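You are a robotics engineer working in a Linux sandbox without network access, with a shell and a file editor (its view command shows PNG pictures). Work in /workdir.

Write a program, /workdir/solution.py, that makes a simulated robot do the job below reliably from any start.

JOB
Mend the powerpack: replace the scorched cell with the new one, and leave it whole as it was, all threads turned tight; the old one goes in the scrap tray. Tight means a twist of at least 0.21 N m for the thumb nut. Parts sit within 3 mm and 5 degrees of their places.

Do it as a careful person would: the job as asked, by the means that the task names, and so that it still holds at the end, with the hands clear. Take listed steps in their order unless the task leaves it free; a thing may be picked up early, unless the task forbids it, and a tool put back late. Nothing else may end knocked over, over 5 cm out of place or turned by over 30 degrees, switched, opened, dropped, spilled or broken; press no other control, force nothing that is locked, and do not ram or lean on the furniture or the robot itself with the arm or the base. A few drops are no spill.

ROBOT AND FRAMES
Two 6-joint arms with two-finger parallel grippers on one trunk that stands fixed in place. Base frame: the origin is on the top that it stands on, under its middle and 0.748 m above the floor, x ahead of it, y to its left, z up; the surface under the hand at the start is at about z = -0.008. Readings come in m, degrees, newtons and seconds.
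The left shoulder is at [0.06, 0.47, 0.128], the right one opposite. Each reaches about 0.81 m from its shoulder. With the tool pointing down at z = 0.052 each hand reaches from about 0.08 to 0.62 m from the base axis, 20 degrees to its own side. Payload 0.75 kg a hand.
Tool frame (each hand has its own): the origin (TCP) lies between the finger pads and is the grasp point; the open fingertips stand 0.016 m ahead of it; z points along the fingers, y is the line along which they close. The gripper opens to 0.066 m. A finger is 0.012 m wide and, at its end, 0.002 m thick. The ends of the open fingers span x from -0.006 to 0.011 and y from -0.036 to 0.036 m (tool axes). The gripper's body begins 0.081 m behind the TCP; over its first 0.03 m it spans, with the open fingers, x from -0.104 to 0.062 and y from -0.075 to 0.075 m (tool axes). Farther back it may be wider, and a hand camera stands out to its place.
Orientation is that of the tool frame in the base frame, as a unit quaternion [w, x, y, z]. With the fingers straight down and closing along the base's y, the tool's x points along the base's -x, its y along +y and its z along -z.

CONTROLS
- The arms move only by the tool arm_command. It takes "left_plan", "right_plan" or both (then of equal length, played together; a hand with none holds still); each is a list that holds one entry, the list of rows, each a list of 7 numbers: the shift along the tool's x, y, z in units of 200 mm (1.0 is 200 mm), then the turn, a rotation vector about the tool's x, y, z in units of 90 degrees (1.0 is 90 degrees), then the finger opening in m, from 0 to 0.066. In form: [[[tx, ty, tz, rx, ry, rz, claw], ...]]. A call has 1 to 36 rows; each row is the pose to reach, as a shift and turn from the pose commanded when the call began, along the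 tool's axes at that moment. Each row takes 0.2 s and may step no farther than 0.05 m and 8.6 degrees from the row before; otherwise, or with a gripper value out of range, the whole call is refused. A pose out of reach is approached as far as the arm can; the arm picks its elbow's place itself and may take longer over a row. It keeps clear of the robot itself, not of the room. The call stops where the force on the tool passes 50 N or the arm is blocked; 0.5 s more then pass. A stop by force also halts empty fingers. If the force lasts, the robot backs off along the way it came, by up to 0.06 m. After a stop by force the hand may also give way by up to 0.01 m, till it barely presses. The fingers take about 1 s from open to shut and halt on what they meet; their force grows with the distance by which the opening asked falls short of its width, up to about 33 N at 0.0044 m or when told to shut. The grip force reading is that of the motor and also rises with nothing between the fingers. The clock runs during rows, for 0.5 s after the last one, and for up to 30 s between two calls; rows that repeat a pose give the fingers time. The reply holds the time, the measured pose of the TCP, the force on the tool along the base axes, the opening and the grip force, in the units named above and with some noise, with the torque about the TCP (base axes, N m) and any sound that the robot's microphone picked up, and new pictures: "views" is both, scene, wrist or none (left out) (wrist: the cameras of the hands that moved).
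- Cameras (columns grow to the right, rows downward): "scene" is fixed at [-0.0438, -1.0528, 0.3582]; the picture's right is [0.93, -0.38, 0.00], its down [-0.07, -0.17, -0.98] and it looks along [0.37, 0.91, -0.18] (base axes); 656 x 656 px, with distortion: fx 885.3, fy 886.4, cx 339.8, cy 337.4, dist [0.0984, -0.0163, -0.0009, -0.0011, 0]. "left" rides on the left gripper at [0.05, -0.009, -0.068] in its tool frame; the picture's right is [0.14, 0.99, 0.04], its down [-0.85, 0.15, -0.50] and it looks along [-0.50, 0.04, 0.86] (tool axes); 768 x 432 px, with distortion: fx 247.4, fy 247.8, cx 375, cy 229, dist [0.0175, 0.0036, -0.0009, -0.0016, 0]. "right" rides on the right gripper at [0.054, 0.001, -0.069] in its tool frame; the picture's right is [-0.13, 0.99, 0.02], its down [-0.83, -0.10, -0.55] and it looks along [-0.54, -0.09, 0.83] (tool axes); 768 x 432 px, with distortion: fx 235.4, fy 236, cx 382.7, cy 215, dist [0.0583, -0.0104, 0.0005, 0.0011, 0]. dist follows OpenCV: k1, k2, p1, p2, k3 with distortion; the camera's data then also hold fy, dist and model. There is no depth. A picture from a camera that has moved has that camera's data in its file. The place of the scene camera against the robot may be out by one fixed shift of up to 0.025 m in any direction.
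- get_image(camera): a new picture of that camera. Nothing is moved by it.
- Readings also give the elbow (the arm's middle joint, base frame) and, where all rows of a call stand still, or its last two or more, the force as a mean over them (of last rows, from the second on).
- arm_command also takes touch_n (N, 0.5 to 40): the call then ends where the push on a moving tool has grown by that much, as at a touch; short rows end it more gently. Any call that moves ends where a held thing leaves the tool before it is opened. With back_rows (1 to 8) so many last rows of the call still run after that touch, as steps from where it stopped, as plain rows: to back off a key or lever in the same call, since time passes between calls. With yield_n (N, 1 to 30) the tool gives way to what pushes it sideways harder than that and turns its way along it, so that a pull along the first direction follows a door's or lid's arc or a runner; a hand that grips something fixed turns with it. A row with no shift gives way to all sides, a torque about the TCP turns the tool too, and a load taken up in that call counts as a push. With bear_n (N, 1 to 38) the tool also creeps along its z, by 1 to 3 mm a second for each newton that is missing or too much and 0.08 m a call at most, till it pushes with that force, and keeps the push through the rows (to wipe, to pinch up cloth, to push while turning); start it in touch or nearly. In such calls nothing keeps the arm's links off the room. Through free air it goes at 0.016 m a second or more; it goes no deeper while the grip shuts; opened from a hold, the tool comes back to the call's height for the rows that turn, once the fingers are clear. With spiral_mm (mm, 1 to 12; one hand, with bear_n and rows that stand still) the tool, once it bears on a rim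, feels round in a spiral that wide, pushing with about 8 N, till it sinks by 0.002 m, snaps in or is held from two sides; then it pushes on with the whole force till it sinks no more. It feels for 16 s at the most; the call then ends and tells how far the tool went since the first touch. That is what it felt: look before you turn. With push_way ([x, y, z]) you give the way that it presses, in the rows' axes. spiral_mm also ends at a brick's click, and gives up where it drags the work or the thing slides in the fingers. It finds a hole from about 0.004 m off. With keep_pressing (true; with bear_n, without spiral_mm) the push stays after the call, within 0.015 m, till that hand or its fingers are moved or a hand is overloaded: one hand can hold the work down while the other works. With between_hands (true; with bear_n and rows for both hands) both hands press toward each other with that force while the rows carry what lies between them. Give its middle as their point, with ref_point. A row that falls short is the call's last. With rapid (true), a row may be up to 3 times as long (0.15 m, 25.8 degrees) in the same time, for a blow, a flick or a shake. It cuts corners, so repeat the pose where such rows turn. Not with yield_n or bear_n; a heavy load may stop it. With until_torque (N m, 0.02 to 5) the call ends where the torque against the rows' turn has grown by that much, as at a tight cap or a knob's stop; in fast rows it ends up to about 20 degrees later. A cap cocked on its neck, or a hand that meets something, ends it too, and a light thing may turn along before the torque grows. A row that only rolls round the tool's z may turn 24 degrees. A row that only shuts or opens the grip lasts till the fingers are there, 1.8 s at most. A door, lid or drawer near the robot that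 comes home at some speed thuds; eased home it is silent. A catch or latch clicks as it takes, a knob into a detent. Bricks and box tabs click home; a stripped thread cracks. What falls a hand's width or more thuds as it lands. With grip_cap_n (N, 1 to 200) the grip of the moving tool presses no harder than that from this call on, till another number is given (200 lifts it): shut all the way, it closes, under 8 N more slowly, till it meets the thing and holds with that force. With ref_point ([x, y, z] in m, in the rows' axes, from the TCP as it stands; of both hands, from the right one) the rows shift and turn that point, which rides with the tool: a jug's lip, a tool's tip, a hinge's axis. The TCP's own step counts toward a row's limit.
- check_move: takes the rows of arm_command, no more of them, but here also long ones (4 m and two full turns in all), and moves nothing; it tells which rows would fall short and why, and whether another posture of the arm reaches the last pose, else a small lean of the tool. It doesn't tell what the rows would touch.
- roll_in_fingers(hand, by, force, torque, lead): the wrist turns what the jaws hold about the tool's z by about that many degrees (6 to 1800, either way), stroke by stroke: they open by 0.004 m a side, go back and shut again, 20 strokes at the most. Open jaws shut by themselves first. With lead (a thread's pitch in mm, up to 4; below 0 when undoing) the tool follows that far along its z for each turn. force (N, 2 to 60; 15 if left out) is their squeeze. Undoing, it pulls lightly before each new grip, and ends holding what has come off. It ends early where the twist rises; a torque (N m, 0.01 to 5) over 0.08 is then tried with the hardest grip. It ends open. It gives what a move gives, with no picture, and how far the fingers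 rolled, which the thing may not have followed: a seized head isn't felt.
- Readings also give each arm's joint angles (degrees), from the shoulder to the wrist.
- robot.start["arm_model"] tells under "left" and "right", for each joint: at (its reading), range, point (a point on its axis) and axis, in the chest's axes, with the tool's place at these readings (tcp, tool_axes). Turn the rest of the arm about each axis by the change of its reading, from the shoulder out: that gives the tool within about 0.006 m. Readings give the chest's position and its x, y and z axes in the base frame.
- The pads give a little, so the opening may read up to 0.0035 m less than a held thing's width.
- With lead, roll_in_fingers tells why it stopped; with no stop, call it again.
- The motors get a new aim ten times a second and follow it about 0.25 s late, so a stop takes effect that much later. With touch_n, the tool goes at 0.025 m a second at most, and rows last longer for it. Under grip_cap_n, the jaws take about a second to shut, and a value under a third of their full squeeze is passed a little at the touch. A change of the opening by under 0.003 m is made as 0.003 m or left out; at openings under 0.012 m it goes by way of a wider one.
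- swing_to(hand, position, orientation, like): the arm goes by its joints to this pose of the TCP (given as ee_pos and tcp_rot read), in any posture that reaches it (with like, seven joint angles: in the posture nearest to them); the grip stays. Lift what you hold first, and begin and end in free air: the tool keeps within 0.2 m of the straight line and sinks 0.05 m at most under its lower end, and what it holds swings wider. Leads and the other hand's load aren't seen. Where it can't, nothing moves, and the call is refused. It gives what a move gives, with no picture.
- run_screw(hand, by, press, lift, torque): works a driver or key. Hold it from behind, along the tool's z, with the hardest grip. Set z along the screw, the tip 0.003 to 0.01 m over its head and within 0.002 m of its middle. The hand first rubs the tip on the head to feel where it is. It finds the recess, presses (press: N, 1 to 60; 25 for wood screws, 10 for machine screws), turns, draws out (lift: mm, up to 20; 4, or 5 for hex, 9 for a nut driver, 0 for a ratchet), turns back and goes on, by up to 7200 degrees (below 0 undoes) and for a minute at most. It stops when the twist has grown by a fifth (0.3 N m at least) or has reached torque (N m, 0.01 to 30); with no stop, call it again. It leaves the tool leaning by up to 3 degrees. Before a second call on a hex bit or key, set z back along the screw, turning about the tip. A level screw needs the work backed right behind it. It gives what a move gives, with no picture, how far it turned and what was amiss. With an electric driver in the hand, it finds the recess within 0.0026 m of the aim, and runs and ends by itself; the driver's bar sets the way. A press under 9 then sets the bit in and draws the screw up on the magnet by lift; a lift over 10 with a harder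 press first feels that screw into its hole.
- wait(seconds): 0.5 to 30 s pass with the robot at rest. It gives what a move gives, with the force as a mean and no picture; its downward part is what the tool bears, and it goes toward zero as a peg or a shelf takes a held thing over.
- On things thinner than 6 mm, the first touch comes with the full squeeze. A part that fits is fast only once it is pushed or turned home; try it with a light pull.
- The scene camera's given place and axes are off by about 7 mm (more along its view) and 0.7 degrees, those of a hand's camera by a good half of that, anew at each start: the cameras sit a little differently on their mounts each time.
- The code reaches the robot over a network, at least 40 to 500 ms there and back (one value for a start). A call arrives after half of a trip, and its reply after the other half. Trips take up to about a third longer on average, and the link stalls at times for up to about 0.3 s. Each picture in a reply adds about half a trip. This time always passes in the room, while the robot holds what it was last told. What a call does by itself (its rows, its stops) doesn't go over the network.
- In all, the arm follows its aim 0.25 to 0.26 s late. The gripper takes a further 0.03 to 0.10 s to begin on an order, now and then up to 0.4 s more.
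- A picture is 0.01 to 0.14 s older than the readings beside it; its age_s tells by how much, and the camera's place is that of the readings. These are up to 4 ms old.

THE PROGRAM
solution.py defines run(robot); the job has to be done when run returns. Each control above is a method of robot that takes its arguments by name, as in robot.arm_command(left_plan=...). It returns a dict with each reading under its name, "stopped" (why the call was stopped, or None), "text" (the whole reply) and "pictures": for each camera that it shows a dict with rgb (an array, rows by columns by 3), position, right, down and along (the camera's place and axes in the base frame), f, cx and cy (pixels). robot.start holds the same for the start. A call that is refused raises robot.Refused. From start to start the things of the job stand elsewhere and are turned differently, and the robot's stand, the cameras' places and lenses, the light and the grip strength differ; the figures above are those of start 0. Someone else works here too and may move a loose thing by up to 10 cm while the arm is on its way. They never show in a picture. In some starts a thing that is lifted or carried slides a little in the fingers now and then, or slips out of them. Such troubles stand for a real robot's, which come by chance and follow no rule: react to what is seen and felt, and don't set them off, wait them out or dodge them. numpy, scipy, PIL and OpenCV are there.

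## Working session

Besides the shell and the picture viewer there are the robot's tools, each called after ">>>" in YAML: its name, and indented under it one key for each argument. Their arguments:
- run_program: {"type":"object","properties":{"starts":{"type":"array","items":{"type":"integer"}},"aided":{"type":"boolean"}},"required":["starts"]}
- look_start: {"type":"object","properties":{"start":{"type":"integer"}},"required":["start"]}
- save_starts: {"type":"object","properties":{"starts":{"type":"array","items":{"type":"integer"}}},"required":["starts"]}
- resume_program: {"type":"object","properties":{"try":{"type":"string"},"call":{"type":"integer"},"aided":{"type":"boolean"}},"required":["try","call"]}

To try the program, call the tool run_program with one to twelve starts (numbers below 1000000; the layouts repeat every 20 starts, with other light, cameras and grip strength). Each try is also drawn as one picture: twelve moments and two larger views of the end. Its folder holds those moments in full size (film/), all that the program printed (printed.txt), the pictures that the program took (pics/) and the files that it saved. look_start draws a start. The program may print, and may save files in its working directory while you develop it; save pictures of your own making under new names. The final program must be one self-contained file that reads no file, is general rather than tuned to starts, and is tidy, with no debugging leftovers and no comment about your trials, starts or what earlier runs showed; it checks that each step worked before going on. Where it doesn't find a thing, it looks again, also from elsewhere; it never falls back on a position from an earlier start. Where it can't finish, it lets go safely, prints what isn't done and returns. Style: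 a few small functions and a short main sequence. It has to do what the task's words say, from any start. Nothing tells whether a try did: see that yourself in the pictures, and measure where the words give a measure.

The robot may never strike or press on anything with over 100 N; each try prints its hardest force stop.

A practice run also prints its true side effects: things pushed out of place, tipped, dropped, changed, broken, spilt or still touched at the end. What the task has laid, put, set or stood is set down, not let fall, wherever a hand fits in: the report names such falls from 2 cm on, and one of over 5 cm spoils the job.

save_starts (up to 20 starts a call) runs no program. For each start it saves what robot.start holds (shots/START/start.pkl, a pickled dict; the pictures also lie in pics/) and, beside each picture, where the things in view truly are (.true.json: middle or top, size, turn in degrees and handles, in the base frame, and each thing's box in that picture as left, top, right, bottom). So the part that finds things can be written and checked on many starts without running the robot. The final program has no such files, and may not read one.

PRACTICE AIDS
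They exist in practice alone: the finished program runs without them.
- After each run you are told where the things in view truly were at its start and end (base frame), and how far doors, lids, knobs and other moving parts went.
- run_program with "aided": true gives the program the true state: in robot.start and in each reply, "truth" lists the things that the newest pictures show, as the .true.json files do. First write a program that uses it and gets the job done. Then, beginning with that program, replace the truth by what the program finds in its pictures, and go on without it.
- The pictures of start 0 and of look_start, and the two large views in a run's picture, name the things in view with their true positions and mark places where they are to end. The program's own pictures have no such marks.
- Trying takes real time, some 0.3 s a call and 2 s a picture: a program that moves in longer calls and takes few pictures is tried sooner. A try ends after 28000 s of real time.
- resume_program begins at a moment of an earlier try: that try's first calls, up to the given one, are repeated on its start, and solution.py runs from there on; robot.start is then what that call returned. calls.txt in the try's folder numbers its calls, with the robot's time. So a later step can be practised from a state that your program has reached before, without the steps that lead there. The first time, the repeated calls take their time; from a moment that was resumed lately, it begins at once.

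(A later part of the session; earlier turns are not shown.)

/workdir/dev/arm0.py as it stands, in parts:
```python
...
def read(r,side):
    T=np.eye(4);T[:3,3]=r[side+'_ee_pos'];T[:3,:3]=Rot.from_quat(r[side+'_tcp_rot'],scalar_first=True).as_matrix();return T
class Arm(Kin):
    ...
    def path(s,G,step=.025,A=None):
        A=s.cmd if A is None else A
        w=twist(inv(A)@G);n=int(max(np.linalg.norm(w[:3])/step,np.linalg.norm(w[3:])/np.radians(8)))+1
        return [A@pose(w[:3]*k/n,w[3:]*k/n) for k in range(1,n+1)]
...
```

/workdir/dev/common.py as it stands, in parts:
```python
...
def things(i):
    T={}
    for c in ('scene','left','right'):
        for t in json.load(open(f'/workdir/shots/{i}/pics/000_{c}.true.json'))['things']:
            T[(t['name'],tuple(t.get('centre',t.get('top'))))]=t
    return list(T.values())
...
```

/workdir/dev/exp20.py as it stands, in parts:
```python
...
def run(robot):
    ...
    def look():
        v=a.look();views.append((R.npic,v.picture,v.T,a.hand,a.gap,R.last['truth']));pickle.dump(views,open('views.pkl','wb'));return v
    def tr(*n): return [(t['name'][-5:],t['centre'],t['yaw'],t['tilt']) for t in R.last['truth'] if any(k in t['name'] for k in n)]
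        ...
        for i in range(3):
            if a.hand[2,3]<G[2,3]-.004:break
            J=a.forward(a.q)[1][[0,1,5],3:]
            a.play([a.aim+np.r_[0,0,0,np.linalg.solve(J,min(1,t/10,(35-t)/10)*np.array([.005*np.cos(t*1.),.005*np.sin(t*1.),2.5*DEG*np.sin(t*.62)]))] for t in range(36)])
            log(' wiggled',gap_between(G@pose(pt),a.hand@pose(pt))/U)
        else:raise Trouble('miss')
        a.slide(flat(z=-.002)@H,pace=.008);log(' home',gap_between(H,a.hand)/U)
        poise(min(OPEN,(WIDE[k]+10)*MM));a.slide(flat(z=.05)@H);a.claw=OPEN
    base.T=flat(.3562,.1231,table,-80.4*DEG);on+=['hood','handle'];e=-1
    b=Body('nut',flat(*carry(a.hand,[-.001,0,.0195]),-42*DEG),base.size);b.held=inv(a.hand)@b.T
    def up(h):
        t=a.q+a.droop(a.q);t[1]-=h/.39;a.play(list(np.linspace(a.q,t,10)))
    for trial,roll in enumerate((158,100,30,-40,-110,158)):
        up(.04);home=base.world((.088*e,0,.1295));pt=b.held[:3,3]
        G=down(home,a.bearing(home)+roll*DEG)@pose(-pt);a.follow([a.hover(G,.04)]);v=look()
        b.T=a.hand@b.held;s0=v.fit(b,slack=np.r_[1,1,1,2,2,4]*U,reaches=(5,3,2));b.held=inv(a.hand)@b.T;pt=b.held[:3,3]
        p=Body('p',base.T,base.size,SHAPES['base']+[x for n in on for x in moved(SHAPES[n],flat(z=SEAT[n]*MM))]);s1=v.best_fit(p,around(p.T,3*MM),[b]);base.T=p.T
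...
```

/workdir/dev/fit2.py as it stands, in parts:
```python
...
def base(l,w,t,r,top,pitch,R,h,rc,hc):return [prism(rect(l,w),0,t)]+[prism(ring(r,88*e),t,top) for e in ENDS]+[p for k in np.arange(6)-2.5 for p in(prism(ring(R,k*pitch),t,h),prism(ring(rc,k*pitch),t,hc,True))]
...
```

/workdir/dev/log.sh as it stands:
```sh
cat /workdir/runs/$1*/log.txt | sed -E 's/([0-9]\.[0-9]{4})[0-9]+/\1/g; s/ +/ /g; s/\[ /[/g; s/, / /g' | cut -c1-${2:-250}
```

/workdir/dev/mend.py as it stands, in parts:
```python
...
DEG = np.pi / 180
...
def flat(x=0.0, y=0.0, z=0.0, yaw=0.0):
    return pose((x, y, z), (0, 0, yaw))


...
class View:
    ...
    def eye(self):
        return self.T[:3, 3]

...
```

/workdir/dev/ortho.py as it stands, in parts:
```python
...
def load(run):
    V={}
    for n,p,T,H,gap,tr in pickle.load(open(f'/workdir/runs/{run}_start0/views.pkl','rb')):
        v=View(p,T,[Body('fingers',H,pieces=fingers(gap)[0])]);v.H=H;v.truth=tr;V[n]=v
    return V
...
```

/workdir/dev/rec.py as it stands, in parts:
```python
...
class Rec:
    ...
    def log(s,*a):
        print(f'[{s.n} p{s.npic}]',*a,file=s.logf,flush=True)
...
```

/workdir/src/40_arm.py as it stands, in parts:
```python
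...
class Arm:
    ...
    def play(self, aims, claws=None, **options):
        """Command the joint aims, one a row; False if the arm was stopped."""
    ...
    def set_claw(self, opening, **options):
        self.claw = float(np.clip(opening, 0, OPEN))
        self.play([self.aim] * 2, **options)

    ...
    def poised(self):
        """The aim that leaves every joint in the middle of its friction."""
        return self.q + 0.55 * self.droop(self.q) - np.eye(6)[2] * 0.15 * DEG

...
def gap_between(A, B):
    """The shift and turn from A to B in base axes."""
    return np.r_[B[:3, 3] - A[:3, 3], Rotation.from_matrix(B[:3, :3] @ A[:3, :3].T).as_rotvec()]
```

```bash
cd /workdir; sh dev/log.sh 021 330
```

```text
[4 p1] 0.7292 [341.92 209.97 110.18 -0.16 0.36 -131.54]
[8 p1] [0.19 0.7 2.24 -0.19 -0.31 0.26]
[9 p1] arm_command STOP stopped in row 11 (left hand): the torque grew by the amount asked; the commanded pose is now the measured one
[9 p1] 0 False [-0.08 0.47 1.8 ] 0.0258 [0. 0. 0. 0. 0. 0.] [0.12 0.09 -0.09] 88.3622
[10 p2] [(' base' [0.356 0.123 0.057] -80.0 0) ('b nut' [0.34 0.21 0.118] 160.0 0)]
[12 p3] -0.64 0.03 87.5 [-0.05 0.47 1.81] [(' base' [0.356 0.123 0.057] -80.0 0) ('b nut' [0.34 0.21 0.118] 159.0 0)]
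[14 p4] -0.65 0.05 86.01 [-0.06 0.48 1.81] [(' base' [0.356 0.123 0.057] -80.0 0) ('b nut' [0.34 0.21 0.118] 157.0 0)]
[16 p5] -0.71 0.06 84.57 [-0.06 0.46 1.81] [(' base' [0.356 0.123 0.057] -80.0 0) ('b nut' [0.34 0.21 0.118] 156.0 0)]
[18 p6] -0.59 0.04 82.96 [-0.08 0.46 1.8 ] [(' base' [0.356 0.123 0.057] -80.0 0) ('b nut' [0.34 0.21 0.118] 154.0 0)]
[20 p7] -0.87 0.03 81.74 [-0.03 0.48 1.82] [(' base' [0.356 0.123 0.057] -80.0 0) ('b nut' [0.34 0.21 0.118] 153.0 0)]
[22 p8] -0.71 0.04 80.07 [-0.06 0.46 1.81] [(' base' [0.356 0.123 0.057] -80.0 0) ('b nut' [0.34 0.21 0.118] 151.0 0)]
[24 p9] -0.62 0.06 78.48 [-0.07 0.37 1.53] [(' base' [0.356 0.123 0.057] -80.0 0) ('b nut' [0.34 0.21 0.118] 150.0 0)]
[26 p10] -0.94 0.03 77.31 [-0.04 0.37 1.55] [(' base' [0.356 0.123 0.057] -80.0 0) ('b nut' [0.34 0.21 0.118] 148.0 0)]
[27 p10] press [-0.08 0.46 1.76 -0.06 -0.35 -79.82] [-9.3 9.2 34.9]
[29 p11] -0.61 0.04 76.41 [-0.01 0.42 1.67] [(' base' [0.356 0.123 0.056] -80.0 0) ('b nut' [0.34 0.21 0.118] 148.0 0)]
[31 p12] -0.74 0.06 75.05 [0.03 0.35 1.72] [(' base' [0.356 0.123 0.056] -80.0 0) ('b nut' [0.34 0.21 0.118] 146.0 0)]
[33 p13] -1.0 0.1 73.8 [0.02 0.39 1.71] [(' base' [0.356 0.123 0.056] -80.0 0) ('b nut' [0.34 0.21 0.118] 145.0 0)]
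[35 p14] -0.49 0.1 71.79 [0.01 0.39 1.7 ] [(' base' [0.356 0.123 0.056] -80.0 0) ('b nut' [0.34 0.21 0.118] 143.0 0)]
[37 p15] -0.91 0.08 70.72 [-0.01 0.42 1.58] [(' base' [0.356 0.123 0.056] -80.0 0) ('b nut' [0.34 0.21 0.118] 142.0 0)]
[39 p16] -0.51 0.05 68.82 [0.06 0.36 1.64] [(' base' [0.356 0.123 0.056] -80.0 0) ('b nut' [0.34 0.21 0.118] 140.0 0)]
[41 p17] -0.99 0.11 67.8 [0.05 0.26 1.64] [(' base' [0.356 0.123 0.056] -80.0 0) ('b nut' [0.34 0.21 0.118] 139.0 0)]
[43 p18] -0.88 0.04 66.19 [0.14 0.26 1.65] [(' base' [0.356 0.123 0.056] -80.0 0) ('b nut' [0.34 0.21 0.118] 138.0 0)]
[45 p19] -0.59 0.04 64.4 [0.13 0.27 1.64] [(' base' [0.356 0.123 0.056] -80.0 0) ('b nut' [0.34 0.21 0.118] 136.0 0)]
[47 p20] -1.07 0.08 63.37 [0.13 0.26 1.64] [(' base' [0.356 0.123 0.056] -80.0 0) ('b nut' [0.34 0.21 0.118] 135.0 0)]
[49 p21] -0.92 0.1 61.72 [0.13 0.19 1.56] [(' base' [0.356 0.123 0.056] -80.0 0) ('b nut' [0.34 0.21 0.118] 133.0 0)]
[51 p22] -0.8 0.12 60.1 [0.26 0.15 1.39] [(' base' [0.356 0.123 0.056] -80.0 0) ('b nut' [0.34 0.21 0.118] 131.0 0)]
```

```bash
cd /workdir && python3 - <<'E'
s=open('dev/exp20.py').read()
i=s.index("    base.T=flat(.3562")
s=s[:i]+'''    G=a.hand;err=lambda:gap_between(G,a.hand)/U;r6=np.eye(6)[5]*a.inward
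    def step(d):
        a.play([a.aim+r6*d*DEG]*3);look();log(round((a.aim-a.q)[5]/DEG,2),a.reply['left_wrist_torque'][2],round(a.q[5]/DEG,2),a.gap,err()[:3],[t[1:] for t in tr('nut','base')[:2]]);return abs((a.aim-a.q)[5])/DEG
    a.play([a.poised()+r6*x*DEG for x in range(0,151,15)])
    for k in range(30):
        if step(7)>2:break
    for k in range(5):step(2)
    t=a.aim.copy();t[1]=a.q[1]+6*DEG;t[2]+=1.1*DEG;a.play(list(np.linspace(a.aim,t,6)));log('press',err(),a.reply['left_wrist_force'])
    for k in range(12):step(2)
'''
open('solution.py','w').write(s)
E
```

```text
(no output)
```

>>> resume_program:
  try: "021_start0"
  call: 544
  aided: true

```text
start 0: the program ran to its end; ended at 1304 s after 64 calls; force stops 1, the hardest at 50 N; side effects: pack nut0 is still touched; picture: runs/022_start0/film.png
truly, at the start (base frame, m): powerpack base middle [0.36, 0.121, 0.056], turned -78.0 degrees; cell middle [0.404, -0.053, 0.024], turned 66.0 degrees; pack hood middle [0.36, 0.121, 0.051], turned -78.0 degrees; carrying handle middle [0.36, 0.121, 0.118], turned -78.0 degrees; thumb nut middle [0.341, 0.207, 0.117], turned -78.0 degrees; thumb nut middle [0.379, 0.035, 0.117], turned -78.0 degrees; pack scrap top [0.503, -0.176, -0.005], turned -84.0 degrees; mug middle [0.134, -0.137, 0.039], turned 141.0 degrees; scrap tray middle [0.503, -0.176, 0.006], turned -84.0 degrees; leaflet middle [0.62, 0.21, 0.118], turned -72.0 degrees
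truly, at the end (base frame, m): powerpack base middle [0.354, 0.121, 0.058], turned -81.0 degrees; cell middle [0.404, -0.053, 0.024], turned 66.0 degrees; pack hood middle [0.355, 0.12, 0.053], turned -81.0 degrees; carrying handle middle [0.35, 0.119, 0.119], turned -81.0 degrees; thumb nut middle [0.336, 0.207, 0.119], turned -116.0 degrees; thumb nut middle [0.403, 0.421, 0.0], turned 104.0 degrees; pack scrap top [0.503, -0.176, -0.005], turned -84.0 degrees; leaflet middle [0.62, 0.21, 0.118], turned -72.0 degrees; mug middle [0.134, -0.137, 0.039], turned 141.0 degrees; scrap tray middle [0.503, -0.176, 0.006], turned -84.0 degrees
```

```bash
cd /workdir; sh dev/log.sh 022 330
```

```text
[5 p1] -0.25 0.08 -96.72 0.0258 [0.08 -0.25 -0.08] [([0.356 0.124 0.057] -80.0 0) ([0.341 0.21 0.118] -26.0 0)]
[7 p2] -0.51 0.04 -103.46 0.0258 [0.05 -0.09 -0.13] [([0.356 0.124 0.057] -80.0 0) ([0.341 0.21 0.118] -32.0 0)]
[9 p3] -0.49 0.07 -110.48 0.0258 [0.15 -0.11 -0.1 ] [([0.356 0.124 0.057] -80.0 0) ([0.342 0.21 0.118] -39.0 0)]
[11 p4] -0.49 0.06 -117.48 0.0258 [0.14 -0. -0.13] [([0.356 0.124 0.057] -80.0 0) ([0.342 0.21 0.118] -46.0 0)]
[13 p5] -0.53 0.06 -124.44 0.0258 [0.26 0.09 -0.11] [([0.356 0.124 0.057] -80.0 0) ([0.342 0.21 0.118] -53.0 0)]
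[15 p6] -0.29 0.06 -131.68 0.0258 [0.27 0.12 -0.13] [([0.356 0.124 0.057] -80.0 0) ([0.342 0.21 0.118] -60.0 0)]
[17 p7] -0.53 0.07 -138.44 0.0258 [0.26 0.19 -0.12] [([0.356 0.124 0.057] -80.0 0) ([0.342 0.21 0.118] -67.0 0)]
[19 p8] -0.47 0.07 -145.5 0.0258 [0.26 0.23 -0.15] [([0.356 0.124 0.057] -80.0 0) ([0.342 0.21 0.118] -74.0 0)]
[21 p9] -0.54 0.06 -152.43 0.0258 [0.37 0.29 -0.12] [([0.357 0.124 0.057] -80.0 0) ([0.342 0.21 0.118] -81.0 0)]
[23 p10] -0.66 0.06 -159.31 0.0258 [0.35 0.32 -0.15] [([0.357 0.123 0.057] -80.0 0) ([0.342 0.21 0.118] -88.0 0)]
[25 p11] -0.51 0.03 -166.46 0.0258 [0.36 0.38 -0.13] [([0.357 0.123 0.057] -80.0 0) ([0.342 0.21 0.118] -95.0 0)]
[27 p12] -0.66 0.05 -173.31 0.0258 [0.44 0.42 -0.16] [([0.357 0.123 0.057] -80.0 0) ([0.342 0.21 0.118] -102.0 0)]
[28 p12] arm_command left hand out of reach approached as far as the arm can: row 1 (row 1: joint 6 at its end (1 is at the shoulder); short by 0.001 m and 5.0 degrees)
[29 p13] -5.98 0.04 -174.99 0.0258 [0.46 0.51 -0.15] [([0.357 0.123 0.057] -80.0 0) ([0.342 0.21 0.118] -104.0 0)]
[30 p13] arm_command left hand out of reach approached as far as the arm can: row 3 (row 3: joint 6 at its end (1 is at the shoulder); short by 0.003 m and 1.0 degrees)
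[31 p14] -7.84 0.1 -175.13 0.0258 [-0.12 0.39 -0.11] [([0.356 0.123 0.057] -80.0 0) ([0.341 0.21 0.118] -104.0 0)]
[33 p15] -9.88 0.0 -175.09 0.0258 [-0.3 0.13 -0.05] [([0.356 0.123 0.057] -81.0 1) ([0.341 0.21 0.118] -105.0 1)]
[35 p16] -11.77 0.05 -175.2 0.0258 [-1.26 0.03 0.07] [([0.356 0.123 0.057] -81.0 1) ([0.34 0.21 0.118] -106.0 2)]
[37 p17] -13.83 0.07 -175.14 0.026 [-3.08 -0.61 0.34] [([0.355 0.123 0.058] -81.0 2) ([0.339 0.209 0.118] -107.0 2)]
[38 p17] arm_command left hand out of reach approached as far as the arm can: row 3 (row 3: joint 6 at its end (1 is at the shoulder); short by 0.003 m and 1.0 degrees)
[39 p18] -15.56 0.03 -175.41 0.026 [-3.54 -1.02 0.4 ] [([0.355 0.122 0.058] -81.0 2) ([0.338 0.209 0.119] -108.0 2)]
[40 p18] arm_command left hand out of reach approached as far as the arm can: row 6 (row 6: joint 6 at its end (1 is at the shoulder); short by 0.011 m and 2.0 degrees)
[40 p18] press [-2.74 -1. 0.5 -0.99 -4.07 121.32] [-0.4 15.9 39.3]
[42 p19] -17.59 0.08 -175.38 0.026 [-1.63 -0.83 0.01] [([0.356 0.122 0.057] -81.0 2) ([0.34 0.209 0.118] -108.0 2)]
[44 p20] -19.59 0.15 -175.38 0.0262 [-0.6 -0.8 -0.63] [([0.356 0.122 0.057] -81.0 1) ([0.341 0.209 0.118] -108.0 1)]
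[46 p21] -21.61 0.08 -175.36 0.0262 [-0.55 -0.86 -0.92] [([0.356 0.122 0.057] -81.0 1) ([0.341 0.209 0.118] -109.0 1)]
[48 p22] -23.84 0.13 -175.13 0.0264 [-0.59 -0.98 -1.18] [([0.356 0.122 0.057] -81.0 1) ([0.341 0.209 0.118] -109.0 1)]
[49 p22] arm_command left hand out of reach approached as far as the arm can: row 3 (row 3: joint 6 at its end (1 is at the shoulder); short by 0.003 m and 1.0 degrees)
[50 p23] -25.86 0.08 -175.11 0.0266 [-1.03 -1.17 -1.38] [([0.356 0.122 0.057] -81.0 1) ([0.341 0.209 0.118] -110.0 1)]
[51 p23] arm_command STOP stopped in row 3 (left hand): the force on the tool passed its limit at 50 N (the readings are from after the stop); the commanded pose is now the measured one
[52 p24] 0.0 0.04 -175.05 0.0266 [-1.15 -1.85 -1.74] [([0.356 0.122 0.057] -81.0 1) ([0.341 0.209 0.118] -111.0 1)]
[54 p25] -1.95 0.05 -175.1 0.0266 [-1.29 -1.82 -1.77] [([0.356 0.122 0.057] -81.0 1) ([0.341 0.209 0.118] -111.0 1)]
[56 p26] -3.98 0.0 -175.07 0.0266 [-2.02 -2.49 -1.55] [([0.356 0.122 0.057] -81.0 2) ([0.34 0.208 0.118] -112.0 2)]
[58 p27] -5.98 0.01 -175.06 0.0266 [-2.37 -2.78 -1.52] [([0.355 0.122 0.058] -81.0 2) ([0.34 0.208 0.118] -113.0 2)]
[59 p27] arm_command left hand out of reach approached as far as the arm can: row 3 (row 3: joint 6 at its end (1 is at the shoulder); short by 0.003 m and 1.0 degrees)
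[60 p28] -7.96 0.0 -175.08 0.0267 [-3.34 -2.77 -1.27] [([0.355 0.121 0.058] -81.0 2) ([0.339 0.208 0.119] -114.0 2)]
[62 p29] -9.7 -0.03 -175.35 0.0268 [-4.55 -3.22 -1.3 ] [([0.354 0.121 0.058] -81.0 3) ([0.338 0.208 0.119] -115.0 3)]
[64 p30] -11.84 0.05 -175.2 0.0268 [-6.27 -3.67 -0.85] [([0.354 0.121 0.058] -81.0 4) ([0.336 0.207 0.119] -116.0 4)]
```

```bash
cd /workdir && python3 - <<'E'
s=open('solution.py').read()
s=s.replace("    a.play([a.poised()+r6*x*DEG for x in range(0,151,15)])\n","    a.play([a.poised()]*3+[a.poised()-r6*x*DEG for x in np.linspace(0,315,15)],[0,0]+[.036]*16);a.set_claw(0)\n")
s=s.replace("step(7)>2","step(10)>1.5")
open('solution.py','w').write(s)
E
```

```text
(no output)
```

>>> resume_program:
  try: "022_start0"
  call: 569
  aided: true

```text
start 0: the program ran to its end; ended at 1330 s after 69 calls; force stops 1, the hardest at 50 N; side effects: pack nut0 is still touched; picture: runs/023_start0/film.png
truly, at the start (base frame, m): powerpack base middle [0.36, 0.121, 0.056], turned -78.0 degrees; cell middle [0.404, -0.053, 0.024], turned 66.0 degrees; pack hood middle [0.36, 0.121, 0.051], turned -78.0 degrees; carrying handle middle [0.36, 0.121, 0.118], turned -78.0 degrees; thumb nut middle [0.341, 0.207, 0.117], turned -78.0 degrees; thumb nut middle [0.379, 0.035, 0.117], turned -78.0 degrees; pack scrap top [0.503, -0.176, -0.005], turned -84.0 degrees; mug middle [0.134, -0.137, 0.039], turned 141.0 degrees; scrap tray middle [0.503, -0.176, 0.006], turned -84.0 degrees; leaflet middle [0.62, 0.21, 0.118], turned -72.0 degrees
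truly, at the end (base frame, m): powerpack base middle [0.356, 0.125, 0.056], turned -81.0 degrees; cell middle [0.404, -0.053, 0.024], turned 66.0 degrees; pack hood middle [0.357, 0.124, 0.051], turned -81.0 degrees; carrying handle middle [0.356, 0.124, 0.118], turned -81.0 degrees; thumb nut middle [0.343, 0.212, 0.117], turned 87.0 degrees; pack scrap top [0.503, -0.176, -0.005], turned -84.0 degrees; leaflet middle [0.62, 0.21, 0.118], turned -72.0 degrees; mug middle [0.134, -0.137, 0.039], turned 141.0 degrees; scrap tray middle [0.503, -0.176, 0.006], turned -84.0 degrees
```

```bash
cd /workdir; sh dev/log.sh 023 200 | tail -26
```

```text
[22 p9] -0.18 0.04 58.62 0.0258 [-0.11 -0.63 -0.53] [([0.356 0.124 0.057] -80.0 0) ([0.341 0.21 0.117] 175.0 0)]
[24 p10] -0.4 0.06 48.84 0.0258 [-0.19 -0.63 -0.53] [([0.356 0.123 0.057] -80.0 0) ([0.341 0.21 0.117] 165.0 0)]
[26 p11] -0.52 0.06 38.96 0.0258 [-0.12 -0.74 -0.56] [([0.356 0.123 0.057] -80.0 0) ([0.341 0.21 0.117] 155.0 0)]
[28 p12] -0.68 0.13 29.12 0.0258 [-0.23 -0.7 -0.6 ] [([0.356 0.124 0.057] -80.0 0) ([0.341 0.21 0.117] 145.0 0)]
[30 p13] -1.11 0.25 19.55 0.0258 [-0.09 -0.71 -0.56] [([0.356 0.124 0.057] -80.0 0) ([0.341 0.21 0.117] 136.0 0)]
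[32 p14] -1.39 0.28 9.83 0.0258 [0.34 -0.43 -0.52] [([0.356 0.124 0.057] -80.0 0) ([0.342 0.211 0.117] 126.0 0)]
[34 p15] -2.0 0.44 0.43 0.0258 [1.04 0.33 -0.73] [([0.357 0.124 0.057] -81.0 0) ([0.342 0.211 0.117] 117.0 0)]
[36 p16] -1.84 0.54 -1.72 0.0258 [1.24 0.51 -0.96] [([0.357 0.125 0.057] -81.0 0) ([0.343 0.211 0.117] 115.0 0)]
[38 p17] -2.39 0.55 -3.17 0.0258 [1.4 0.47 -0.92] [([0.357 0.125 0.057] -81.0 0) ([0.343 0.211 0.117] 113.0 0)]
[40 p18] -2.46 0.6 -5.1 0.0258 [1.37 0.48 -0.94] [([0.357 0.125 0.057] -81.0 0) ([0.343 0.211 0.117] 112.0 0)]
[42 p19] -2.65 0.61 -6.91 0.0258 [1.39 0.46 -0.92] [([0.357 0.125 0.057] -81.0 0) ([0.343 0.211 0.117] 110.0 0)]
[44 p20] -2.28 0.58 -9.28 0.0258 [1.2 0.64 -0.9 ] [([0.356 0.125 0.056] -81.0 0) ([0.343 0.212 0.117] 107.0 0)]
[45 p20] arm_command STOP stopped in row 6 (left hand): the force on the tool passed its limit at 50 N (the readings are from after the stop); the commanded pose is now the measured one
[45 p20] press [1.21 0.72 -1.11 0.08 -0.53 156.57] [-0.7 -0.4 -0.1]
[47 p21] -1.78 0.4 -10.4 0.0258 [1.23 0.68 -1.07] [([0.356 0.125 0.056] -81.0 0) ([0.343 0.212 0.117] 107.0 0)]
[49 p22] -2.54 0.64 -11.64 0.0258 [1.32 0.71 -1.08] [([0.356 0.125 0.056] -81.0 0) ([0.343 0.212 0.117] 105.0 0)]
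[51 p23] -2.82 0.71 -13.36 0.0258 [1.36 0.72 -1.06] [([0.356 0.125 0.056] -81.0 0) ([0.343 0.212 0.117] 104.0 0)]
[53 p24] -2.72 0.68 -15.46 0.0258 [1.46 0.72 -1.05] [([0.356 0.125 0.056] -81.0 0) ([0.343 0.212 0.117] 102.0 0)]
[55 p25] -2.79 0.73 -17.39 0.0258 [1.43 0.73 -1.08] [([0.356 0.125 0.056] -81.0 0) ([0.343 0.212 0.117] 100.0 0)]
[57 p26] -3.04 0.76 -19.14 0.0258 [1.43 0.79 -1.06] [([0.356 0.125 0.056] -81.0 0) ([0.343 0.212 0.117] 98.0 0)]
[59 p27] -3.28 0.75 -20.9 0.0258 [1.45 0.79 -1.05] [([0.356 0.125 0.056] -81.0 0) ([0.343 0.212 0.117] 96.0 0)]
[61 p28] -3.31 0.79 -22.87 0.0258 [1.49 0.78 -1.05] [([0.356 0.125 0.056] -81.0 0) ([0.343 0.212 0.117] 94.0 0)]
[63 p29] -3.11 0.84 -25.07 0.0258 [1.49 0.82 -1.07] [([0.356 0.125 0.056] -81.0 0) ([0.343 0.212 0.117] 92.0 0)]
[65 p30] -3.79 0.89 -26.39 0.0258 [1.55 0.79 -1.07] [([0.356 0.125 0.056] -81.0 0) ([0.343 0.212 0.117] 91.0 0)]
[67 p31] -3.48 0.9 -28.7 0.0258 [1.56 0.78 -1.05] [([0.356 0.125 0.056] -81.0 0) ([0.343 0.212 0.117] 89.0 0)]
[69 p32] -3.78 0.92 -30.4 0.0258 [1.57 0.77 -1.05] [([0.356 0.125 0.056] -81.0 0) ([0.343 0.212 0.117] 87.0 0)]
```

```bash
cd /workdir && python3 - <<'E'
import sys;sys.path.insert(0,'dev')
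from common import *
ims=[]
for i in range(20):
    st=pickle.load(open(f'shots/{i}/start.pkl','rb'));o=[]
    for c in('left','right'):
        rgb=st['pictures'][c]['rgb'];hsv=cv2.cvtColor(cv2.GaussianBlur(rgb,(0,0),1).astype('f4'),cv2.COLOR_RGB2HSV)[:190].reshape(-1,3)
        t=hsv[(abs(hsv[:,0]-205)<40)&(hsv[:,2]>70)];w=hsv[((hsv[:,0]<45)|(hsv[:,0]>340))&(hsv[:,1]>.4)&(hsv[:,2]>60)];w[:,0]=(w[:,0]+90)%360-90;g=hsv[(abs(hsv[:,0]-140)<35)&(hsv[:,1]>.35)&(hsv[:,2]>50)]
        o+=[np.median(x,0).__mul__([1,100,1]).astype(int) if len(x)>60 else '-' for x in(t,w,g)]
    print(i,np.int32(np.r_[st['left_ee_pos'],st['right_ee_pos']]*100),*o,[t['tilt'] for t in things(i) if t['name']=='cell'])
    ims.append(cv2.resize(st['pictures']['left']['rgb'][:,:,::-1],(320,180),interpolation=cv2.INTER_AREA))
cv2.imwrite('/tmp/a.png',np.vstack([np.hstack(ims[k:k+5]) for k in range(0,20,5)]))
E
```

```text
0 [34 29 25 34 -6 25] [223  32 170] [ 15  60 168] - [215  21 172] [ 18  61 161] [154  47 102] [0]
1 [ 30  17  25  33 -11  25] [209  46 173] [  3  59 190] [152  63  84] [206  31 150] [  9  60 155] [158  45  91] [0]
2 [ 25  36  29  30 -46  32] [200  52 156] [ 24  61 148] - [204  40 164] [ 10  72 147] - [0]
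3 [ 27  22  33  29 -47  32] [211  28 118] [ 11  70 140] - [204  18 118] [ 11  82 134] - [0]
4 [ 35  38  25  30 -47  32] [195  38 138] [ 26  57 117] [156  58  59] [198  31 168] [  0  68 192] - [0]
5 [ 34  36  29  30 -46  32] [217  33 181] [ 18  71 142] - [213  27 155] [ 10  73 157] - [0]
6 [27 21 32 28 -2 25] [223  27 144] [ 17  61 129] - [217  36 157] [ 16  55 138] - [0]
7 [ 32  14  28  32 -13  25] [207  23 132] [ -6  61 148] - [202  17 152] [ -4  57 179] [146  49  84] [0]
8 [ 36  31  26  30 -46  32] [197  27 128] [ 22  65 150] - [202  30 138] [ 16  61 106] - [0]
9 [29 18 26 27 -8 29] [213  29 174] [  1  71 151] - [218  34 203] [ 18  64 196] - []
10 [ 31  17  26  33 -10  26] [182  35 121] [ 19  55 147] - [195  34 127] [ 20  66 118] - [0]
11 [ 35  35  29  39 -46  20] [194  28 134] [ 24  59 124] - [212  32 186] - - [0]
12 [36 38 26 28 -2 25] [193  31 138] [ 27  69 100] - [198  29 180] [ 25  78 188] - [0]
13 [38 35 28 28 -3 24] [227  15 158] [ 15  53 140] - [217  37 140] [ 13  56 103] - [0]
14 [32 26 28 28 -7 28] [197  25 161] [ 25  66 132] - [187  23 166] [ 27  73 174] - [0]
15 [29 20 28 35 -5 25] [207  38 158] [ 18  62 197] - [201  38 146] [ 17  71 186] - [0]
16 [ 34   9  25  33 -24  25] [192  35 141] [ 13  69 138] - [195  38 153] [ 22  74 142] - [0]
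17 [ 31  15  26  31 -16  26] [211  38 154] [ 22  68 173] - [211  31 188] [ 24  68 194] - [0]
18 [29 19 25 27 -8 27] [193  31 109] [ -6  68 137] - [193  26 120] [ 30  78 171] [154  44  76] [0]
19 [29 19 25 28 -7 27] [226  32 196] [ 10  65 130] [170  50  91] [219  33 167] [ 27  69 116] [157  65  91] [0]
```

View /tmp/a.png

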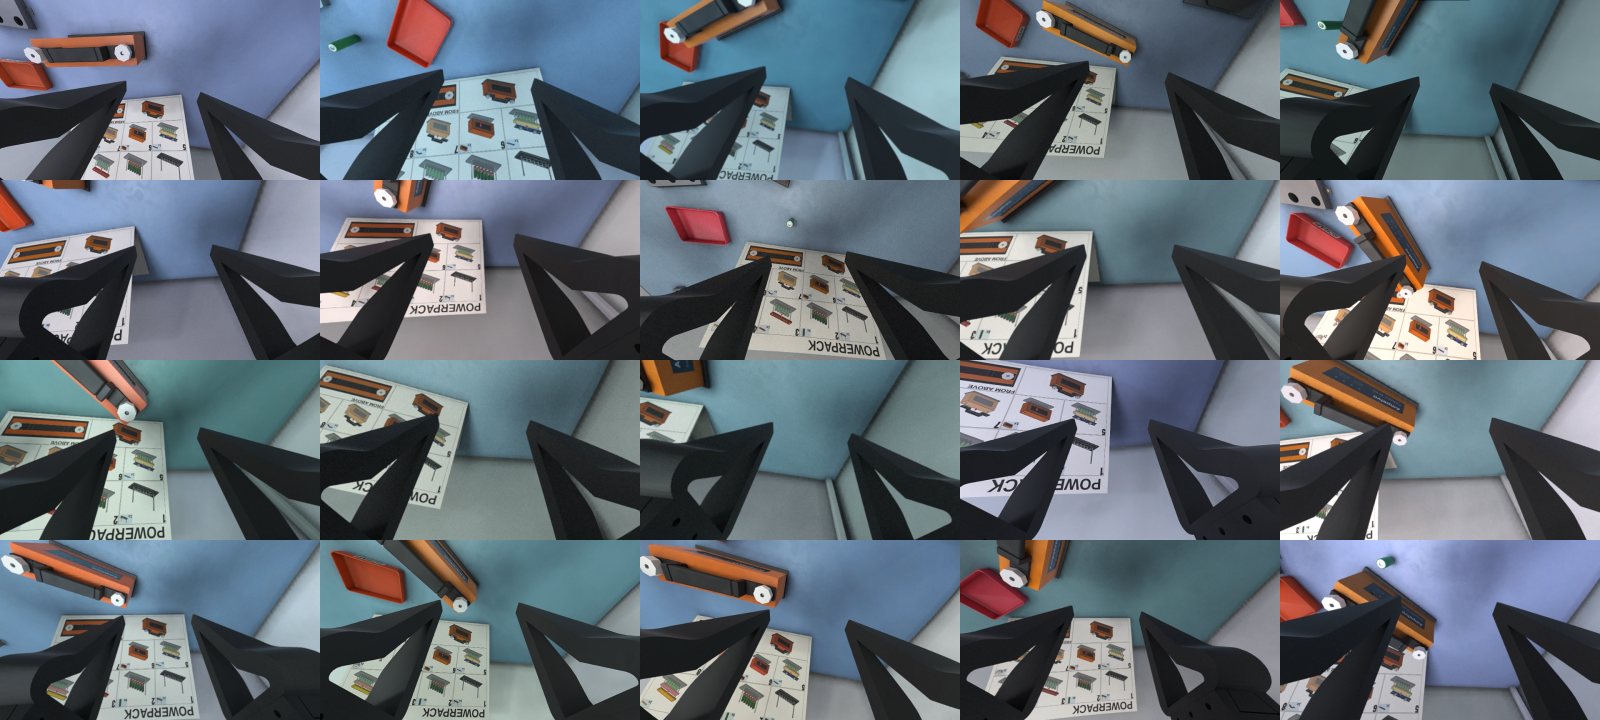

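```bash
cd /workdir && ls && ls runs dev src && cat src/10_geometry.py src/20_shapes.py
```

```text
dev
pics
runs
shots
solution.py
src
start0
dev:
__pycache__
a1.py
a2.py
a3.py
a4.py
a5.py
a6.py
a7.py
a8.py
arm0.py
build.sh
calls.py
common.py
exp15.py
exp18.py
exp20.py
fit2.py
log.sh
mend.py
ortho.py
rec.py
shapefit.py
show.py
vis0.py

runs:
002_start0
003_start0
003_start1
003_start7
004_start0
004_start1
005_start0
005_start1
006_start0
006_start1
007_start0
007_start1
008_start0
009_start0
010_start0
011_start0
012_start0
013_start0
014_start0
015_start0
016_start0
017_start0
018_start0
019_start0
020_start0
021_start0
022_start0
023_start0

src:
10_geometry.py
20_shapes.py
30_vision.py
40_arm.py
"""Mend the powerpack: strip it down, swap the scorched cell and build it up again.

Things are found by fitting edge models to the hand cameras' pictures. Each arm
is first calibrated on the pack, as its readings are some degrees off.
Poses are 4x4 matrices in metres; shapes are given in millimetres.
"""
from itertools import product

import cv2
import numpy as np
from numpy.linalg import inv, norm
from scipy.optimize import least_squares
from scipy.spatial import ConvexHull
from scipy.spatial.transform import Rotation

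MM = 0.001
DEG = np.pi / 180
OPEN = 0.066


class Trouble(Exception):
    """A step did not work out."""


# ---------------------------------------------------------------- geometry

def pose(place=(0, 0, 0), turn=(0, 0, 0)):
    T = np.eye(4)
    T[:3, :3] = cv2.Rodrigues(np.array(turn, float))[0]
    T[:3, 3] = place
    return T


def flat(x=0.0, y=0.0, z=0.0, yaw=0.0):
    return pose((x, y, z), (0, 0, yaw))


def down(place, yaw=0.0, lean=0.0):
    """A hand that points down, its camera facing along yaw, leaning that way."""
    return flat(*place, yaw) @ pose(turn=(0, np.pi - lean, 0))


def twist(T):
    return np.r_[T[:3, 3], Rotation.from_matrix(T[:3, :3]).as_rotvec()]


def carry(T, points):
    return np.asarray(points) @ T[:3, :3].T + T[:3, 3]


def unit(v):
    return v / np.maximum(norm(v, axis=-1, keepdims=True), 1e-12)


def wrap(angle, period=2 * np.pi):
    return (angle + period / 2) % period - period / 2


def yaw_of(T):
    return np.arctan2(T[1, 0], T[0, 0])


def tilt_of(T):
    return np.arccos(np.clip(T[2, 2], -1, 1))


def level(T, z=None):
    return flat(T[0, 3], T[1, 3], T[2, 3] if z is None else z, yaw_of(T))


def between(A, B, share):
    step = twist(inv(A) @ B) * share
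    return A @ pose(step[:3], step[3:])


# ---------------------------------------------------------------- shapes

def ring(radius, x=0.0, y=0.0, corners=24):
    a = np.arange(corners) * 2 * np.pi / corners
    return np.c_[x + radius * np.cos(a), y + radius * np.sin(a)]


def rect(length, width, x=0.0, y=0.0):
    return np.array([(1, 1), (-1, 1), (-1, -1), (1, -1)]) * (length / 2, width / 2) + (x, y)


def prism(outline, foot, top, creases=False):
    """A convex solid: its planes, and its edges (ends, both faces' normals, crease flag)."""
    n = len(outline)
    low, high = (np.c_[outline, np.full(n, z)] * MM for z in (foot, top))
    up = np.tile((0, 0, 1.0), (n, 1))
    side = unit(np.cross(np.roll(low, -1, 0) - low, up))
    planes = np.r_[np.c_[side, (side * low).sum(1)], [(0, 0, 1, top * MM), (0, 0, -1, -foot * MM)]]
    flag = np.full(n, creases)
    return planes, np.r_[np.c_[high, np.roll(high, -1, 0), up, side, flag],
                         np.c_[low, np.roll(low, -1, 0), -up, side, flag],
                         np.c_[low, high, side, np.roll(side, 1, 0), flag & (n <= 8)]]


def mark(outline, z, facing=1.0):
    """An outline on a face, such as the rim of a hole."""
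    points = np.c_[outline, np.full(len(outline), z)] * MM
    normal = np.tile((0, 0, facing), (len(outline), 1))
    return None, np.c_[points, np.roll(points, -1, 0), normal, normal, np.ones(len(outline))]


def hull(points):
    planes = np.unique(ConvexHull(np.array(points) * MM).equations.round(7), axis=0)
    return planes * (1, 1, 1, -1), np.zeros((0, 13))


def fingers(gap):
    """The fingers' bulk, with the outline of their tips as the hand's camera sees it."""
    bulk = ([(11, -1, 15.5), (-1, -1, 15.5), (11.5, 2.5, 15.5), (-1, 2.5, 15.5), (20, 20, -25),
             (20, 2.5, -25), (-32, 7, -75), (-32, 45, -75), (20, 45, -75), (20, 7, -75)],
            [(20, 6, -22), (20, 22, -22), (27, 42, -36), (27, 8, -36), (30, 48, -75), (30, 7, -75),
             (-8, 48, -75), (-8, 10, -22)])
    lines = (((10.2, 0, 14.3), (0.2, 0, 14.3)), ((0.2, 0, 14.3), (-13.3, 3.6, -25)),
             ((10.2, 1.1, 14.3), (14.8, 10.7, -8)))
    both = [lambda p, side=side: (np.array(p) + (0, gap / 2 / MM, 0)) * (1, side, 1) for side in (1, -1)]
    edges = [np.r_[put(line).ravel() * MM, 1, 0, 0, 1, 0, 0, 1] for put in both for line in lines]
    return [hull(put(points)) for put in both for points in bulk], [(None, np.array(edges))]


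def holes(z):
    return [mark(ring(3.6, x), z) for x in STUDS]


def moved(pieces, T):
    return [(None if planes is None else np.c_[planes[:, :3], planes[:, 3] + planes[:, :3] @ T[:3, 3]],
             edges + np.r_[T[:3, 3], T[:3, 3], np.zeros(7)]) for planes, edges in pieces]


ENDS = (1, -1)
STUDS = (88.0, -88.0)
SEATS = (np.arange(6) - 2.5) * 25
SHAPES = {
    "base": [prism(rect(219.5, 71.6), 0, 9.8)] + [prism(ring(2.75, x), 10, 128.5) for x in STUDS]
            + [prism(ring(11.8, x), 10, 27.5) for x in SEATS] + [prism(ring(9, x), 10, 73.5, True) for x in SEATS],
    "bar": [prism(rect(196, 36), 0, 8, True), mark(rect(140.5, 8.4), 8)] + holes(8),
    "pad": [prism(rect(196, 36), 0, 10, True)] + holes(10),
    "board": [prism(rect(195.7, 39.9), 0, 3)] + [prism(ring(7, x), 3, 13, True) for x in STUDS] + holes(13)
             + [prism(rect(15.8, 29.8, 55 * e), 3, 12.2, True) for e in ENDS]
             + [prism(rect(13.8, 21.8, 20 * e), 3, 10.2) for e in ENDS],
    "hood": [prism(rect(211.8, 55.8), 0, 99, True)] + holes(99),
    "handle": [prism(rect(85, 23.5), 24.4, 33.4)] + [prism(rect(11.2, 23.3, 48.1 * e), 0, 33.7) for e in ENDS]
              + [prism(rect(50.1, 23.9, 78.8 * e), 0, 7.6) for e in ENDS] + holes(8),
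    "nut": [prism(ring(14.6, corners=8), 0, 17, True), mark(ring(3.1), 17), mark(ring(3.1), 0, -1)],
    "cell": [prism(ring(9), 0, 63.7, True)],
}


class Body:
    """A rigid thing: convex solids and edges, a pose and a size factor."""

    def __init__(self, kind, T, size=1.0, pieces=None):
        pieces = pieces or SHAPES[kind]
        self.kind, self.T, self.size = kind, T, size
        self.solids = [planes for planes, _ in pieces if planes is not None]
        self.edges = np.vstack([edges for _, edges in pieces])

    def local(self, points):
        return carry(inv(self.T), points) / self.size

    def world(self, points):
        return carry(self.T, np.asarray(points) * self.size)

    def hides(self, eye, points):
        """Which of the points lie behind this body as seen from the eye."""
        eye = self.local(eye)
        rays = self.local(points) - eye
        hidden = np.zeros(len(points), bool)
        for planes in self.solids:
            slope = rays @ planes[:, :3].T + 1e-15
            meets = (planes[:, 3] - 0.3 * MM - planes[:, :3] @ eye) / slope
            hidden |= np.where(slope < 0, meets, 0).max(1) < np.where(slope > 0, meets, 1).min(1)
        return hidden

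    def outline(self, eye, spacing):
        """Points and directions, in its own frame, along the edges that face the eye."""
        eye, edges = self.local(eye), self.edges
        sight = eye - edges[:, :3]
        one, two = (sight * edges[:, 6:9]).sum(1) > 0, (sight * edges[:, 9:12]).sum(1) > 0
        edges = edges[np.where(edges[:, 12] > 0, one | two, one ^ two)]
        lengths = norm(unit(edges[:, :3] - eye) - unit(edges[:, 3:6] - eye), axis=1)
        starts = np.r_[0, np.cumsum(lengths)]
        along = np.arange(spacing / 2, starts[-1], spacing)
        k = np.searchsorted(starts, along) - 1
        spans = edges[k, 3:6] - edges[k, :3]
        return edges[k, :3] + spans * ((along - starts[k]) / lengths[k])[:, None], unit(spans)
```

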